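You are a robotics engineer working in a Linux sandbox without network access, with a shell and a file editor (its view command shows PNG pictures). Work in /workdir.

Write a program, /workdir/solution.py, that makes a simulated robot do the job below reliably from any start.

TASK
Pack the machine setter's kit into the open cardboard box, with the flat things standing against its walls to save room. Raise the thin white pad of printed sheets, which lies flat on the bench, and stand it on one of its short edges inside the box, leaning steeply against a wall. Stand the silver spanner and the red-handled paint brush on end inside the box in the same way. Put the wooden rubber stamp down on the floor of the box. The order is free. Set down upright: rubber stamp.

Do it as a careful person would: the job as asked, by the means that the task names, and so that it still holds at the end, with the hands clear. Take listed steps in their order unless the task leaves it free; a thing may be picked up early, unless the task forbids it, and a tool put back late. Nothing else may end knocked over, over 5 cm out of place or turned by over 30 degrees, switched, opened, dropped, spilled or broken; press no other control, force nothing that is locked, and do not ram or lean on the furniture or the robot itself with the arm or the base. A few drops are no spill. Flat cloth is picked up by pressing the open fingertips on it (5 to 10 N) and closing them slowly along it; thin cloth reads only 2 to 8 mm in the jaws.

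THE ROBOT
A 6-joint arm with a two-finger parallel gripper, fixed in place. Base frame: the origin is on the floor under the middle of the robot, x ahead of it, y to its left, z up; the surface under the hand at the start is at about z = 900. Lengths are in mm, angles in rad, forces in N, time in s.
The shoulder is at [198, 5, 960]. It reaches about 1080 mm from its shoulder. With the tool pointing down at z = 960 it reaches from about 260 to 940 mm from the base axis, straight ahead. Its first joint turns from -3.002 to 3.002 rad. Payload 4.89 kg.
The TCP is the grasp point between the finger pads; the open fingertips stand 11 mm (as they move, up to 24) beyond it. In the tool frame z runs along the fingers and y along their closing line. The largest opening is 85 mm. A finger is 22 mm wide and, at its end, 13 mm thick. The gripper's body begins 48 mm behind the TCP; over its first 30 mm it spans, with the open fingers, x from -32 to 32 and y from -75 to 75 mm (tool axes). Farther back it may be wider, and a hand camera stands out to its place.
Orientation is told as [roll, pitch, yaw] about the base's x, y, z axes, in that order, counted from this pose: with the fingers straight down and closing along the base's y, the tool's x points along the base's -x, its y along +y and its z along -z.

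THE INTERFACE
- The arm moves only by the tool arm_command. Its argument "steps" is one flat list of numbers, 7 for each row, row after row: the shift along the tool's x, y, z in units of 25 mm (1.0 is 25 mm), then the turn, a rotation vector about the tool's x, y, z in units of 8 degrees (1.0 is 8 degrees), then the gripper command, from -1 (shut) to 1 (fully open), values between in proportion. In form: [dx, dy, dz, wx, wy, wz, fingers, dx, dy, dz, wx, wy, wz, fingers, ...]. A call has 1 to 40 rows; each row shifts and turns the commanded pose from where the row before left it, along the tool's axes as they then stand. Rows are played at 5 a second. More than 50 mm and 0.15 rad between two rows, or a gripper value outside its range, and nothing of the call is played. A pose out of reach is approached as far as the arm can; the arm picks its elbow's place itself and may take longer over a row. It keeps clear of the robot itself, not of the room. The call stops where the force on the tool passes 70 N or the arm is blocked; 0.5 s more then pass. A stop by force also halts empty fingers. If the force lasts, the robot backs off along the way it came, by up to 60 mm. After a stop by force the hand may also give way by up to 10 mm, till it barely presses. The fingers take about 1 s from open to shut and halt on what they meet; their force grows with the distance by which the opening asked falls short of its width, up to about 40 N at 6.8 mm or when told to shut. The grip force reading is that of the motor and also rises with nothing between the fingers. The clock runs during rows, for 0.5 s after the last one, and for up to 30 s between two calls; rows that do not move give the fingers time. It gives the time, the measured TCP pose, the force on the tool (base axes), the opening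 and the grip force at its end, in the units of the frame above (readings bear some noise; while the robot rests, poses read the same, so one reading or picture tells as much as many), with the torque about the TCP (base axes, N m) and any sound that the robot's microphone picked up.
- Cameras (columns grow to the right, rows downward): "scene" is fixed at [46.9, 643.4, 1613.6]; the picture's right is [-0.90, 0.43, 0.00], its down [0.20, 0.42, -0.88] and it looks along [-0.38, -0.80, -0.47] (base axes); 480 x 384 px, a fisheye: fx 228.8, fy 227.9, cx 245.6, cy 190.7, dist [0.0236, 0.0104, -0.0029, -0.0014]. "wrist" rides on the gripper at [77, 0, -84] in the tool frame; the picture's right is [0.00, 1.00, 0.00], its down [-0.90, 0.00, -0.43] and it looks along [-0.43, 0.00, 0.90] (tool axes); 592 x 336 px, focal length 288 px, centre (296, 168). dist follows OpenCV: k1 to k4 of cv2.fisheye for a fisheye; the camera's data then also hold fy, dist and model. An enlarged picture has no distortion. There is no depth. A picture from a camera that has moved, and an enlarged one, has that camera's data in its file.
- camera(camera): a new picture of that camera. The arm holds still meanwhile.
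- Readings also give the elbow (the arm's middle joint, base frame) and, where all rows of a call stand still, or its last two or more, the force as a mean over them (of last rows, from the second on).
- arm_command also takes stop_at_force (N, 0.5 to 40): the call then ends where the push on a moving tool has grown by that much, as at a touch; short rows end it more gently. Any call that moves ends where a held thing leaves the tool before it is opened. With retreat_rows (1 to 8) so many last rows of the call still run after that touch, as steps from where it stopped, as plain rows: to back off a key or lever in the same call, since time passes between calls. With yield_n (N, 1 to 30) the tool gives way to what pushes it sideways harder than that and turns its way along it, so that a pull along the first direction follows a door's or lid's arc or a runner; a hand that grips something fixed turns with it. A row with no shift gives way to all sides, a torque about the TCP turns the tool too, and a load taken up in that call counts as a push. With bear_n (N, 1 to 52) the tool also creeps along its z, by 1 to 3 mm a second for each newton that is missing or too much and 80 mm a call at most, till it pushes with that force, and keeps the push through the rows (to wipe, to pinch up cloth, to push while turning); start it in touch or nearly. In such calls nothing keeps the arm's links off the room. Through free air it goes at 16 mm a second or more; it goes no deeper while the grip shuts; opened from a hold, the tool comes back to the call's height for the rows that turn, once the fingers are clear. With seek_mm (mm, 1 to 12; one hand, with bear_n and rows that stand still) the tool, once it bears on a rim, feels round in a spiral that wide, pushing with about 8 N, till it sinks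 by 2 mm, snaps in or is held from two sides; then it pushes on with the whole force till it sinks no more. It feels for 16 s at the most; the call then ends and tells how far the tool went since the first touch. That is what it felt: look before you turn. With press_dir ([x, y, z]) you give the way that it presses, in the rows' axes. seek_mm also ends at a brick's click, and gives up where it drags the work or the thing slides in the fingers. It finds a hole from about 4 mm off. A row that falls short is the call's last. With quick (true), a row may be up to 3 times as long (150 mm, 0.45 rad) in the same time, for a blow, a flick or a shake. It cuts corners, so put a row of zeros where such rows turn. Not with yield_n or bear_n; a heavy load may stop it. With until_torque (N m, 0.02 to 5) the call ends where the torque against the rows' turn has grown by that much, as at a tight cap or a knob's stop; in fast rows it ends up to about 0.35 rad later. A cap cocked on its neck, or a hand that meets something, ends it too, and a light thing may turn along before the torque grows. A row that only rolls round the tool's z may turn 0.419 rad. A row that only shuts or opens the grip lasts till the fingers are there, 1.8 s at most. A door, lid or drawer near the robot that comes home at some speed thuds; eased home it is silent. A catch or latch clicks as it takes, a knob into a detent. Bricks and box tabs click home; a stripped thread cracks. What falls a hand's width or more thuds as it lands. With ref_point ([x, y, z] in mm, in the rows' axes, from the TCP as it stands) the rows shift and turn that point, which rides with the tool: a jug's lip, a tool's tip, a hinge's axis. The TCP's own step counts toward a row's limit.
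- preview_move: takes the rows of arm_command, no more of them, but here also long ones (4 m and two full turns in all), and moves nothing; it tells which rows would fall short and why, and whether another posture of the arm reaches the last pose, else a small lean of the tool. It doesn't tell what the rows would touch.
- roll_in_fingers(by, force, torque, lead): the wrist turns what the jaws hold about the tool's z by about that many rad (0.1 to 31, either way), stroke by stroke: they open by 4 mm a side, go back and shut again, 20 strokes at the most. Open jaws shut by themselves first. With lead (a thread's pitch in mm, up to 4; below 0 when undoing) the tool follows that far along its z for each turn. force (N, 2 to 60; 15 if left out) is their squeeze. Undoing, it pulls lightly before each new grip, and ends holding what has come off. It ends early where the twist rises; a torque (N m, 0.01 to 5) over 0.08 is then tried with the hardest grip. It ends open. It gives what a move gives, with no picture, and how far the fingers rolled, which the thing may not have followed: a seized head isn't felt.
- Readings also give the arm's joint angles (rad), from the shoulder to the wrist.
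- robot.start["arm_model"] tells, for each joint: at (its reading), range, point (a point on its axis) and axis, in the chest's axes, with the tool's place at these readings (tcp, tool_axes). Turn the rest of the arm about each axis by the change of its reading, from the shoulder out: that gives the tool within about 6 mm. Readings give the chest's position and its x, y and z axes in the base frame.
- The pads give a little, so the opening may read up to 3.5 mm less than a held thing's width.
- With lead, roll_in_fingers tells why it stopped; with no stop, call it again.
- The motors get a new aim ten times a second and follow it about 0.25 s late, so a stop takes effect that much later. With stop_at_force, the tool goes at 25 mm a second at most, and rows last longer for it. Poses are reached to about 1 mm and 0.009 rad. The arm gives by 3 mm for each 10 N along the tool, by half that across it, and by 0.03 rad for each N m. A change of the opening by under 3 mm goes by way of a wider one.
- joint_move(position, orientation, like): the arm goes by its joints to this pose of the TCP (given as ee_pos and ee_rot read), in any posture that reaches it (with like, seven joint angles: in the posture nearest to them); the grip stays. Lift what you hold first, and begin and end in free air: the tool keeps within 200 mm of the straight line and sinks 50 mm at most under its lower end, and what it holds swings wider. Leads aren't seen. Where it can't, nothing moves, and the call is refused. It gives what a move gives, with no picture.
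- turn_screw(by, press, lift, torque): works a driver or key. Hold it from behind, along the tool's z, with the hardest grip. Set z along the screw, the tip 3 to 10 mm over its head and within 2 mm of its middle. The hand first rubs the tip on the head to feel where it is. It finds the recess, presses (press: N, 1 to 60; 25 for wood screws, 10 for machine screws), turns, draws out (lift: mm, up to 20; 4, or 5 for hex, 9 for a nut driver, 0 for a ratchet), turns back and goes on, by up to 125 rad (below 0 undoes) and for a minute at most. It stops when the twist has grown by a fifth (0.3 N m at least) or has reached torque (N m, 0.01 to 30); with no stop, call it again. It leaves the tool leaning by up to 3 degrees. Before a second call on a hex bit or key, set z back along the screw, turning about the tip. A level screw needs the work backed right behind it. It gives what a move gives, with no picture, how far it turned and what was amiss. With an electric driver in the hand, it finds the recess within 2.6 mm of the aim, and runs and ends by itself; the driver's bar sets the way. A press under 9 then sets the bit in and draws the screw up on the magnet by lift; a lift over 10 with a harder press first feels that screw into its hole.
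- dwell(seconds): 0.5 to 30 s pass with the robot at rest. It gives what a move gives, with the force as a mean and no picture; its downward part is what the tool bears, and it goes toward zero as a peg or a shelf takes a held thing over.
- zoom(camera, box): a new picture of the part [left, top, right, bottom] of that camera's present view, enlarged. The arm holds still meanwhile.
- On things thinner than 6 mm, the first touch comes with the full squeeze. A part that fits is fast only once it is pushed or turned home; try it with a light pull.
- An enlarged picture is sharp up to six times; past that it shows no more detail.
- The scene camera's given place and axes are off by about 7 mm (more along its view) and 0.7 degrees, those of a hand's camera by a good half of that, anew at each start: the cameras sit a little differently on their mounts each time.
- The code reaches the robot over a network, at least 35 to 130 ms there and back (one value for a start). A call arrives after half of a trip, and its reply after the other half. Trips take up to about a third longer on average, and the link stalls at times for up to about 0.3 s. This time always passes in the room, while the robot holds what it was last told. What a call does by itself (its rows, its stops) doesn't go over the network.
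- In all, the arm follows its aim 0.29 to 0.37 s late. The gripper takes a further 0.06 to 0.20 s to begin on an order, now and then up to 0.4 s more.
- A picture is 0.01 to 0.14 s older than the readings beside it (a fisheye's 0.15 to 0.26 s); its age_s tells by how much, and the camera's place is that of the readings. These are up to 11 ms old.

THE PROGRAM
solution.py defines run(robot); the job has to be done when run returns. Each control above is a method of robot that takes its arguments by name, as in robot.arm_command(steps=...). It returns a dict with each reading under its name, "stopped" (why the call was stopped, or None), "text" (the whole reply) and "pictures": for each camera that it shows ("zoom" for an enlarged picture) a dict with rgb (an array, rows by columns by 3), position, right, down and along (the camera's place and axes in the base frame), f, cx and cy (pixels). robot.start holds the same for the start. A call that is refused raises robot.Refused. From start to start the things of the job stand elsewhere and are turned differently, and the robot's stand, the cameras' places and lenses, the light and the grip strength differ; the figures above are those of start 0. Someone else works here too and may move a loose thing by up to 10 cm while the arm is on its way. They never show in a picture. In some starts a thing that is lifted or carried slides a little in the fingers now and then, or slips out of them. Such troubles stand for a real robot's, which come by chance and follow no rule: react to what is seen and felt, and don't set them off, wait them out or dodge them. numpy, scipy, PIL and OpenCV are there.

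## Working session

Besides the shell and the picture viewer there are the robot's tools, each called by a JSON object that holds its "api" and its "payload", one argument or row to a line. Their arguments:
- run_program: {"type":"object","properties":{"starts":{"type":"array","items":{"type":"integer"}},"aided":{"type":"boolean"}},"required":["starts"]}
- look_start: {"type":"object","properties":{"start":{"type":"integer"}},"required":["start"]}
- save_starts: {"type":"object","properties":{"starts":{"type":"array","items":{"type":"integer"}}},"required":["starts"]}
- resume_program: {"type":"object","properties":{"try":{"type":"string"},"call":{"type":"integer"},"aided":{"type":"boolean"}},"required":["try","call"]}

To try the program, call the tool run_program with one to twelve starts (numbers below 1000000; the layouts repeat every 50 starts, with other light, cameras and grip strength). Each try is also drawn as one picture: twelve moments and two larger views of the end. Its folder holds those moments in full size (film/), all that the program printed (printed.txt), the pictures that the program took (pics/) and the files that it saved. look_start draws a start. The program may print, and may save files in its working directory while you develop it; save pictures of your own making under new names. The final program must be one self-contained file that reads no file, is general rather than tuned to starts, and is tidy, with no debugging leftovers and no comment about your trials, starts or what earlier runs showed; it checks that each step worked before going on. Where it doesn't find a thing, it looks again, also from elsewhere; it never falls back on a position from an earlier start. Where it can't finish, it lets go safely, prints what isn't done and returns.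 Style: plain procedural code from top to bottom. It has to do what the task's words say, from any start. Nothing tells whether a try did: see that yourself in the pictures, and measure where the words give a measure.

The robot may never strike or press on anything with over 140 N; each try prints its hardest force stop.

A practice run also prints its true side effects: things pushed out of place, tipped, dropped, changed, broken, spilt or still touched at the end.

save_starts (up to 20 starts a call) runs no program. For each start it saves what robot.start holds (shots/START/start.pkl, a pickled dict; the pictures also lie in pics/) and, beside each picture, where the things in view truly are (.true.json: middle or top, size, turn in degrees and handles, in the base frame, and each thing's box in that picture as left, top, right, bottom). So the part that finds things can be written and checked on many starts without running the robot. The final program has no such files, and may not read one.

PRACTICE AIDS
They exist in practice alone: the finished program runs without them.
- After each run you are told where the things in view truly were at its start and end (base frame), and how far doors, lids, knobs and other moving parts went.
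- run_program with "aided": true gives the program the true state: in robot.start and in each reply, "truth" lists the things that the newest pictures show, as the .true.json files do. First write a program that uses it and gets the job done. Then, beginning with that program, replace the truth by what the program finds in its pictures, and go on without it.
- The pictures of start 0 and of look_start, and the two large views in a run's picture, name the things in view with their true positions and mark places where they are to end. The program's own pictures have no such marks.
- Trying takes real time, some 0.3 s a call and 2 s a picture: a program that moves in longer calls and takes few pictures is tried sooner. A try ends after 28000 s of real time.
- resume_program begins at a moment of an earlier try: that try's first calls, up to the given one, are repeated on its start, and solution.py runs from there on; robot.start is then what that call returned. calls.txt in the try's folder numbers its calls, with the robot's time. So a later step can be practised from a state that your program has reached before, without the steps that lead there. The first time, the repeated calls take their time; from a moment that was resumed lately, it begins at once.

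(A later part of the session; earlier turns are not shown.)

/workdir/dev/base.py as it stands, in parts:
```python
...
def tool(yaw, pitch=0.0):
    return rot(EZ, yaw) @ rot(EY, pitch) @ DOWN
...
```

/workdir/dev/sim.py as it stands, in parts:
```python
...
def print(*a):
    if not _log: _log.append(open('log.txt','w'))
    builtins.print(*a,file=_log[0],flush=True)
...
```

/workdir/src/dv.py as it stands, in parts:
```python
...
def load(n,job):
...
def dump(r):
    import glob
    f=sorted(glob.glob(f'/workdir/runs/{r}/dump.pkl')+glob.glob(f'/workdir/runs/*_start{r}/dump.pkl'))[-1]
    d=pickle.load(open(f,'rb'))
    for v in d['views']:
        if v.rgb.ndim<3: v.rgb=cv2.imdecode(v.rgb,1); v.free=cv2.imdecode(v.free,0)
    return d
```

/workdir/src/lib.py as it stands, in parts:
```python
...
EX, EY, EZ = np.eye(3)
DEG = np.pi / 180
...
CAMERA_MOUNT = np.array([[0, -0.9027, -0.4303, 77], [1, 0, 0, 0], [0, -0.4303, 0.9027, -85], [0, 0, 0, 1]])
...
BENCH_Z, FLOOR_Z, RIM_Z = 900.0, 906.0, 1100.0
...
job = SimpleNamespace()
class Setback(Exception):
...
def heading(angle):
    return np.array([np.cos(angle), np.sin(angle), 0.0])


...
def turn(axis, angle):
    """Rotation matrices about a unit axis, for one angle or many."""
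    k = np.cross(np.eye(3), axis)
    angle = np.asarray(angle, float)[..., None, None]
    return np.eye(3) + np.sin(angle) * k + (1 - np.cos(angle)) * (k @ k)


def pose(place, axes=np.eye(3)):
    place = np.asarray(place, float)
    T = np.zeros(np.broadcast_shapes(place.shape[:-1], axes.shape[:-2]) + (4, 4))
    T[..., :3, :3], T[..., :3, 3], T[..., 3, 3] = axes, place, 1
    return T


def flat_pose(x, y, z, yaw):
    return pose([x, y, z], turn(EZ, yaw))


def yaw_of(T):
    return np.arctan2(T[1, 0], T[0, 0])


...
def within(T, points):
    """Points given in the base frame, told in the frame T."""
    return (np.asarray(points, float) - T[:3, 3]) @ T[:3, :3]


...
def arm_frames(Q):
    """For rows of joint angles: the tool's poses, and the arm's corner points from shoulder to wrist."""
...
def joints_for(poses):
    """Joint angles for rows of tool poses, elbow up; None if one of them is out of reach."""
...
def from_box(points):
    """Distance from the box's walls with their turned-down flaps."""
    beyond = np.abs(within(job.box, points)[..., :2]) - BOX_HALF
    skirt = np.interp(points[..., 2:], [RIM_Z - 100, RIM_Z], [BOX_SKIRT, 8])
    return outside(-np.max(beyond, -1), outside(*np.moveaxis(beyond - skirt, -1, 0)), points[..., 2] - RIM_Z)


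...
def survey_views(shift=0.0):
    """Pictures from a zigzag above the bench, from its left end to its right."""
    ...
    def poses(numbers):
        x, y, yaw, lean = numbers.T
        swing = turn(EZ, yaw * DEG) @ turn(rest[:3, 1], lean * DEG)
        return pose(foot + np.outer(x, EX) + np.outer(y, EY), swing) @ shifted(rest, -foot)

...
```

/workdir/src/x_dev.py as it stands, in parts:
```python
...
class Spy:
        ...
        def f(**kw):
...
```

View /workdir/runs/022_start117/film.png

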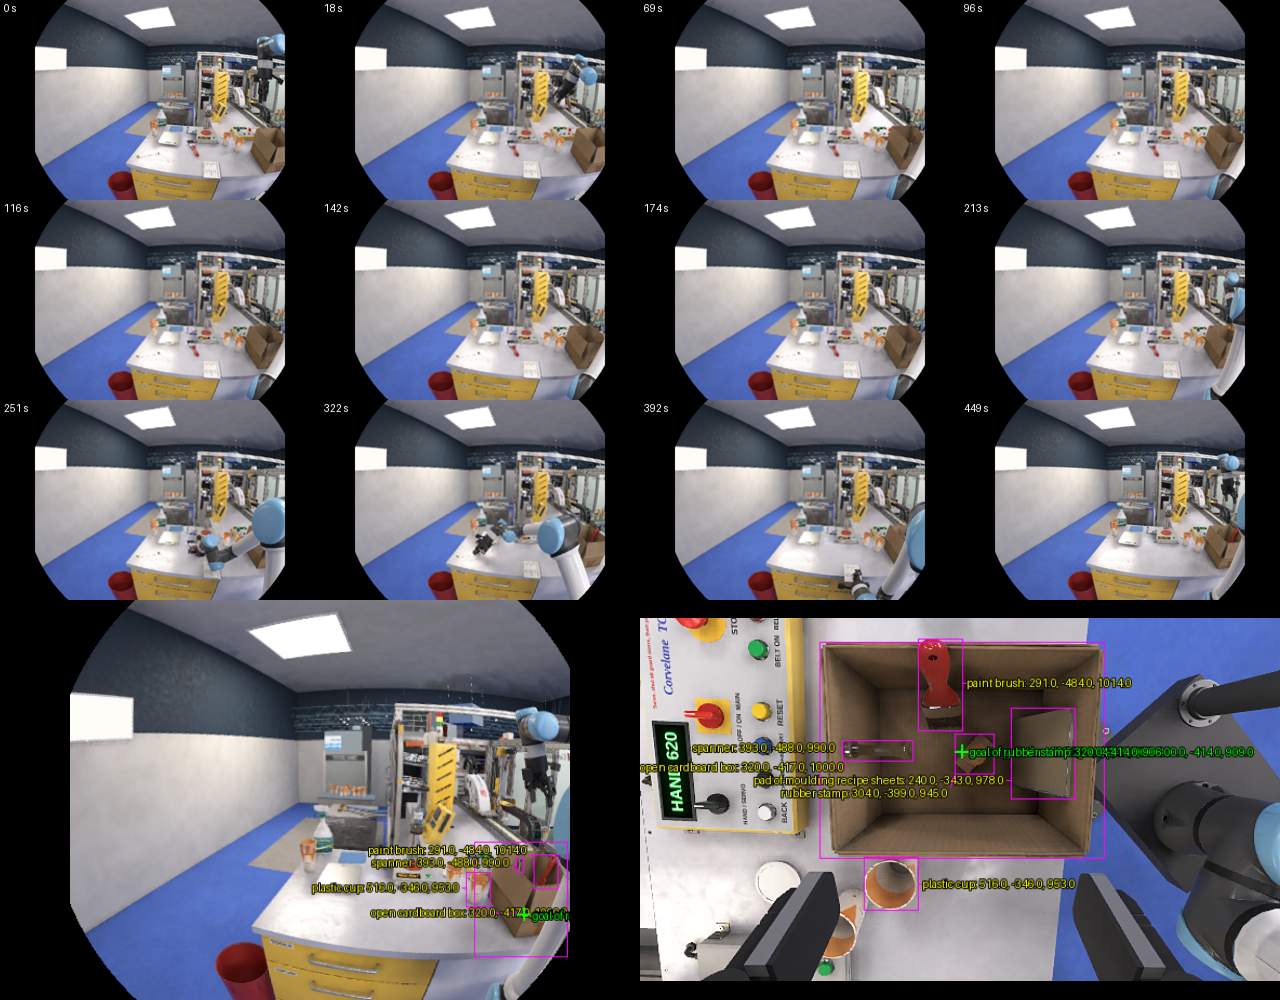

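```bash
cd /workdir/src; cat > t14.py <<'EOF'
from dv import *
from lib import *
d=dump('117'); job.__dict__.update(pickle.load(open('/workdir/runs/022_start117/state27.pkl','rb')))
def rep(T,box):
    Q=joints_for(T[None]); c=arm_frames(Q)[1][0]; job.box=box; o=[]
    for i in range(5):
        s=np.linspace(0,1,60)[:,None]; p=c[i]*(1-s)+c[i+1]*s; f=from_box(p); k=f.argmin(); o.append(f'L{i} {f[k]:.0f}@{s[k,0]:.2f}{within(box,p[k]).round() if f[k]<90 else ""}')
    return np.degrees(Q[0,:3]).round(),o
b0=flat_pose(253,-403,900,-44*DEG); b1=flat_pose(301,-421,900,-44*DEG); b2=flat_pose(314,-416,900,-43*DEG); b3=flat_pose(320,-414,900,-43*DEG)
for v in d['views'][8:13]: print(v.n,v.tool[:3,3].round(),*rep(v.tool,b0),[tr['centre'] for k,tr in v.tr.items() if k=='box'])
for v in d['views'][13:18]: print(v.n,v.tool[:3,3].round(),*rep(v.tool,b1 if v.n<14 else b2))
T=d['views'][13].tool.copy()
for p,b in (([118,-948,1049.8],b1),([119.2,-957.1,990.6],b2),([121.5,-956.9,992.6],b2),([120,-956.7,983.1],b3)):
    T=d['views'][14].tool.copy(); T[:3,3]=p; print(p,*rep(T,b))
EOF
python t14.py; grep -n "arm_model" -r ../dev/*.py | head -3; python - <<'EOF'
import pickle,numpy as np
for n in (0,17):
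    s=pickle.load(open(f'/workdir/shots/{n}/start.pkl','rb'))
    print(n,s['chest position'],s['elbow'],s['joint angles']); print({k:(v if k!='joints' else [(j['point'],j['axis']) for j in v]) for k,v in s['arm_model'].items()} if isinstance(s['arm_model'],dict) else s['arm_model'])
EOF
```

```text
8 [ 405. -350. 1318.] [-70. -15.  88.] ['L0 250@0.00', 'L1 471@0.41', 'L2 381@0.76', 'L3 388@0.59', 'L4 391@0.00'] [[253.0, -406.0, 1000.0]]
9 [ 280. -472. 1267.] [-88. -13.  94.] ['L0 209@0.00', 'L1 431@0.00', 'L2 342@1.00', 'L3 334@0.76', 'L4 335@0.00'] [[253.0, -406.0, 1000.0]]
10 [ 160. -593. 1218.] [-99.  -2.  92.] ['L0 183@0.00', 'L1 363@0.00', 'L2 296@1.00', 'L3 285@0.61', 'L4 286@0.00'] [[253.0, -406.0, 1000.0]]
11 [ 290. -370. 1326.] [-67.  -7.  72.] ['L0 256@0.00', 'L1 432@0.49', 'L2 400@0.46', 'L3 447@0.05', 'L4 450@0.00'] [[303.0, -423.0, 1000.0]]
12 [ 336. -384. 1327.] [-63.  -1.  67.] ['L0 267@0.00', 'L1 407@0.66', 'L2 383@0.37', 'L3 449@0.44', 'L4 454@0.00'] [[303.0, -423.0, 1000.0]]
13 [ 118. -951. 1050.] [-99.  56.  31.] ['L0 75@0.80[-196.  -20.  249.]', 'L1 98@0.00', 'L2 164@0.07', 'L3 315@1.00', 'L4 315@0.00']
14 [ 120. -959. 1033.] [-98.  56.  34.] ['L0 76@0.80[-198.  -22.  248.]', 'L1 97@0.00', 'L2 164@0.08', 'L3 309@1.00', 'L4 309@0.00']
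15 [ 119. -958. 1060.] [-98.  56.  31.] ['L0 78@0.80[-198.  -20.  251.]', 'L1 101@0.00', 'L2 166@0.07', 'L3 313@1.00', 'L4 313@0.00']
16 [ 120. -959. 1032.] [-98.  56.  34.] ['L0 77@0.80[-198.  -21.  249.]', 'L1 99@0.00', 'L2 163@0.08', 'L3 306@1.00', 'L4 306@0.00']
17 [ 122. -957. 1062.] [-98.  56.  31.] ['L0 79@0.80[-199.  -19.  251.]', 'L1 102@0.00', 'L2 167@0.08', 'L3 314@1.00', 'L4 314@0.00']
[118, -948, 1049.8] [-98.  54.  36.] ['L0 84@0.76[-204.    3.  252.]', 'L1 114@0.00', 'L2 166@0.12', 'L3 295@1.00', 'L4 295@0.00']
[119.2, -957.1, 990.6] [-98.  56.  40.] ['L0 76@0.80[-198.  -23.  248.]', 'L1 98@0.00', 'L2 162@0.10', 'L3 297@1.00', 'L4 297@0.00']
[121.5, -956.9, 992.6] [-98.  56.  40.] ['L0 76@0.80[-198.  -22.  248.]', 'L1 98@0.00', 'L2 161@0.10', 'L3 296@1.00', 'L4 296@0.00']
[120, -956.7, 983.1] [-98.  56.  41.] ['L0 78@0.81[-197.  -33.  251.]', 'L1 98@0.00', 'L2 166@0.10', 'L3 300@1.00', 'L4 300@0.00']
0 [0.1, 0.1, 959.9] [67.7, -75.4, 1379.5] [-1.536, 0.182, 0.0, 0.906, 1.087, 1.571, -1.536]
{'at': [-1.53606, 0.18134, 0.0, 0.90583, 1.08734, 1.5708, -1.53624], 'range': [[-2.96706, 2.96706], [-1.65806, 1.95477], [0.0, 0.0], [0.03491, 2.86234], [-1.15192, 4.76475], [-2.96706, 2.96706], [-3.05433, 3.05433]], 'point': [[60.0, 0.0, 0.0], [197.9, 4.8, 0.0], [197.9, 4.8, 0.0], [69.7, -76.4, 418.0], [81.7, -423.2, 600.3], [208.7, -418.8, 600.3], [212.1, -518.7, 500.3]], 'axis': [[0.0, 0.0, 1.0], [0.9994, 0.0348, 0.0], [0.0, 0.0, 0.0], [0.9994, 0.0348, 0.0], [-0.9994, -0.0348, 0.0], [-0.0348, 0.9994, -0.0001], [0.0, -0.0001, -1.0]], 'slides': [False, False, False, False, False, False, False], 'tcp': [212.1, -518.7, 358.3], 'tool_axes': [[-1.0, -0.0002, 0.0], [-0.0002, 1.0, -0.0001], [0.0, -0.0001, -1.0]]}
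17 [0.1, 0.1, 960.0] [3.3, 62.0, 1377.8] [-0.763, -0.194, 0.0, 1.356, 1.162, 1.571, -0.763]
{'at': [-0.76201, -0.19443, 0.0, 1.35612, 1.16169, 1.5708, -0.76219], 'range': [[-2.96706, 2.96706], [-1.65806, 1.95477], [0.0, 0.0], [0.03491, 2.86234], [-1.15192, 4.76475], [-2.96706, 2.96706], [-3.05433, 3.05433]], 'point': [[60.0, 0.0, 0.0], [155.3, 99.8, 0.0], [155.3, 99.8, 0.0], [5.4, 61.8, 417.0], [265.6, -186.5, 573.0], [353.3, -94.6, 573.0], [425.6, -163.7, 473.0]], 'axis': [[0.0, 0.0, 1.0], [0.6904, 0.7234, 0.0], [0.0, 0.0, 0.0], [0.6904, 0.7234, 0.0], [-0.6904, -0.7234, 0.0], [-0.7234, 0.6904, 0.0], [0.0001, 0.0, -1.0]], 'slides': [False, False, False, False, False, False, False], 'tcp': [425.6, -163.7, 330.9], 'tool_axes': [[-1.0, -0.0002, -0.0001], [-0.0002, 1.0, 0.0], [0.0001, 0.0, -1.0]]}
```

```bash
cd /workdir/src; cat > t15.py <<'EOF'
from dv import *
import lib as L
from lib import *
job.bench_ends=np.array([-700,900])
for yaw,edge in ((-45,330),(-45,380),(-45,430),(0,330),(0,380),(45,330),(45,430)):
    job.bench=pose(heading(yaw*DEG)*edge+BENCH_Z*EZ,turn(EZ,yaw*DEG)); job.joints=np.array([yaw*DEG-0.2,0,1.2,1.2,1.57,0]); o=[]
    def play(poses): job.joints=joints_for(poses[-1][None])[0]; o.append(f'{(poses[-1]@CAMERA_MOUNT)[2,3]-1000:.0f}')
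    L.play=play; L.path_poses=lambda p,g:[g]; L.snap=lambda:1
    st=sweep_to
    def sw(*a):
        r=st(*a)
        if r is None: o.append('--')
        return r
    L.sweep_to=sw; survey_views(); print(yaw,edge,' '.join(o))
EOF
python t15.py; python - <<'EOF'
from dv import *
from lib import *
for r in ('115','116','117','114','109'):
    d=dump(r); print(r,np.degrees(yaw_of(d['job']['bench'])).round(),d['job']['bench_ends'].round(),[(int(within(d['job']['bench'],v.pose[:3,3])[1]),int(v.pose[2,3]-1000)) for v in d['views'] if v.box is None])
EOF
```

```text
-45 330 430 430 430 430 430 430 430 430 310 380 -- 340 -- -- --
-45 380 430 430 430 430 430 430 430 430 360 430 -- 370 -- 360 --
-45 430 430 430 430 430 430 430 430 430 430 430 320 390 -- 430 --
0 330 430 430 430 430 430 430 430 430 430 430 430 430 430 430 430
0 380 430 430 430 430 430 430 430 430 430 430 430 430 430 430 430
45 330 430 430 430 430 430 430 430 430 430 430 430 430 430 430 430
45 430 430 430 430 430 430 430 430 430 430 430 430 430 430 430 430
115 -45.0 [-611.  971.] [(435, 433), (622, 433), (582, 432), (492, 433), (401, 433), (315, 432), (224, 433), (134, 433), (44, 431), (-43, 314), (-134, 372), (-313, 343)]
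116 -45.0 [-671.  922.] [(442, 427), (612, 427), (590, 427), (501, 427), (411, 427), (322, 425), (231, 428), (142, 427), (49, 427), (-38, 347), (-130, 426), (-312, 357), (-493, 357)]
117 -45.0 [-684.  892.] [(440, 421), (633, 422), (586, 421), (497, 420), (406, 422), (315, 422), (223, 420), (135, 419), (44, 421), (-138, 370), (-318, 321)]
114 -45.0 [-610.  979.] [(441, 430), (606, 431), (585, 431), (503, 432), (416, 430), (325, 432), (237, 430), (147, 429), (58, 428), (-34, 368), (-122, 430), (-301, 380), (-483, 370)]
109 45.0 [-677.  936.] [(-438, 432), (526, 432), (516, 434), (461, 432), (408, 431), (317, 433), (230, 434), (140, 433), (49, 432), (-39, 432), (-130, 432), (-222, 431), (-310, 433), (-402, 434), (-488, 433), (-545, 432)]
```

```bash
cd /workdir && ls && ls src && wc -l src/*.py solution.py && cat src/mk.sh
```

```text
__pycache__
data
dev
pics
runs
shots
sol_015.py
solution.py
src
start0
tmp.png
tmp_mast.png
a_head.py
b_pics.py
c_find.py
c_grip.py
core.py
d_1know.py
d_2plan.py
d_3act.py
dv.py
ed.py
lib.py
mk.sh
prep.py
st.py
t.py
t10.py
t11.py
t12.py
t13.py
t14.py
t15.py
t3.py
t4.py
t5.py
t6.py
t7.py
t8.py
t9.py
v1.py
v2.py
v3.py
v4.py
v5.py
v6.py
v7.py
x_dev.py
x_drift.py
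x_mast.py
x_prev.py
x_survey.py
   472 src/a_head.py
   227 src/b_pics.py
   237 src/c_find.py
    89 src/c_grip.py
  1758 src/core.py
   169 src/d_1know.py
   306 src/d_2plan.py
   258 src/d_3act.py
    46 src/dv.py
     7 src/ed.py
  1760 src/lib.py
    13 src/prep.py
    18 src/st.py
    10 src/t.py
    13 src/t10.py
    24 src/t11.py
    16 src/t12.py
    15 src/t13.py
    14 src/t14.py
    14 src/t15.py
    16 src/t3.py
     6 src/t4.py
    17 src/t5.py
    19 src/t6.py
    21 src/t7.py
     7 src/t8.py
     7 src/t9.py
    20 src/v1.py
    10 src/v2.py
    18 src/v3.py
    13 src/v4.py
     7 src/v5.py
     9 src/v6.py
    14 src/v7.py
    79 src/x_dev.py
    17 src/x_drift.py
    20 src/x_mast.py
    22 src/x_prev.py
    14 src/x_survey.py
  1837 solution.py
  7639 total
cd /workdir/src && cat a_head.py b_pics.py c_find.py c_grip.py d_*.py > core.py && (cat core.py; echo; echo 'def log(*a): pass') > lib.py && cat core.py ${1:-x_dev.py} > ../solution.py && python -m py_compile ../solution.py
```

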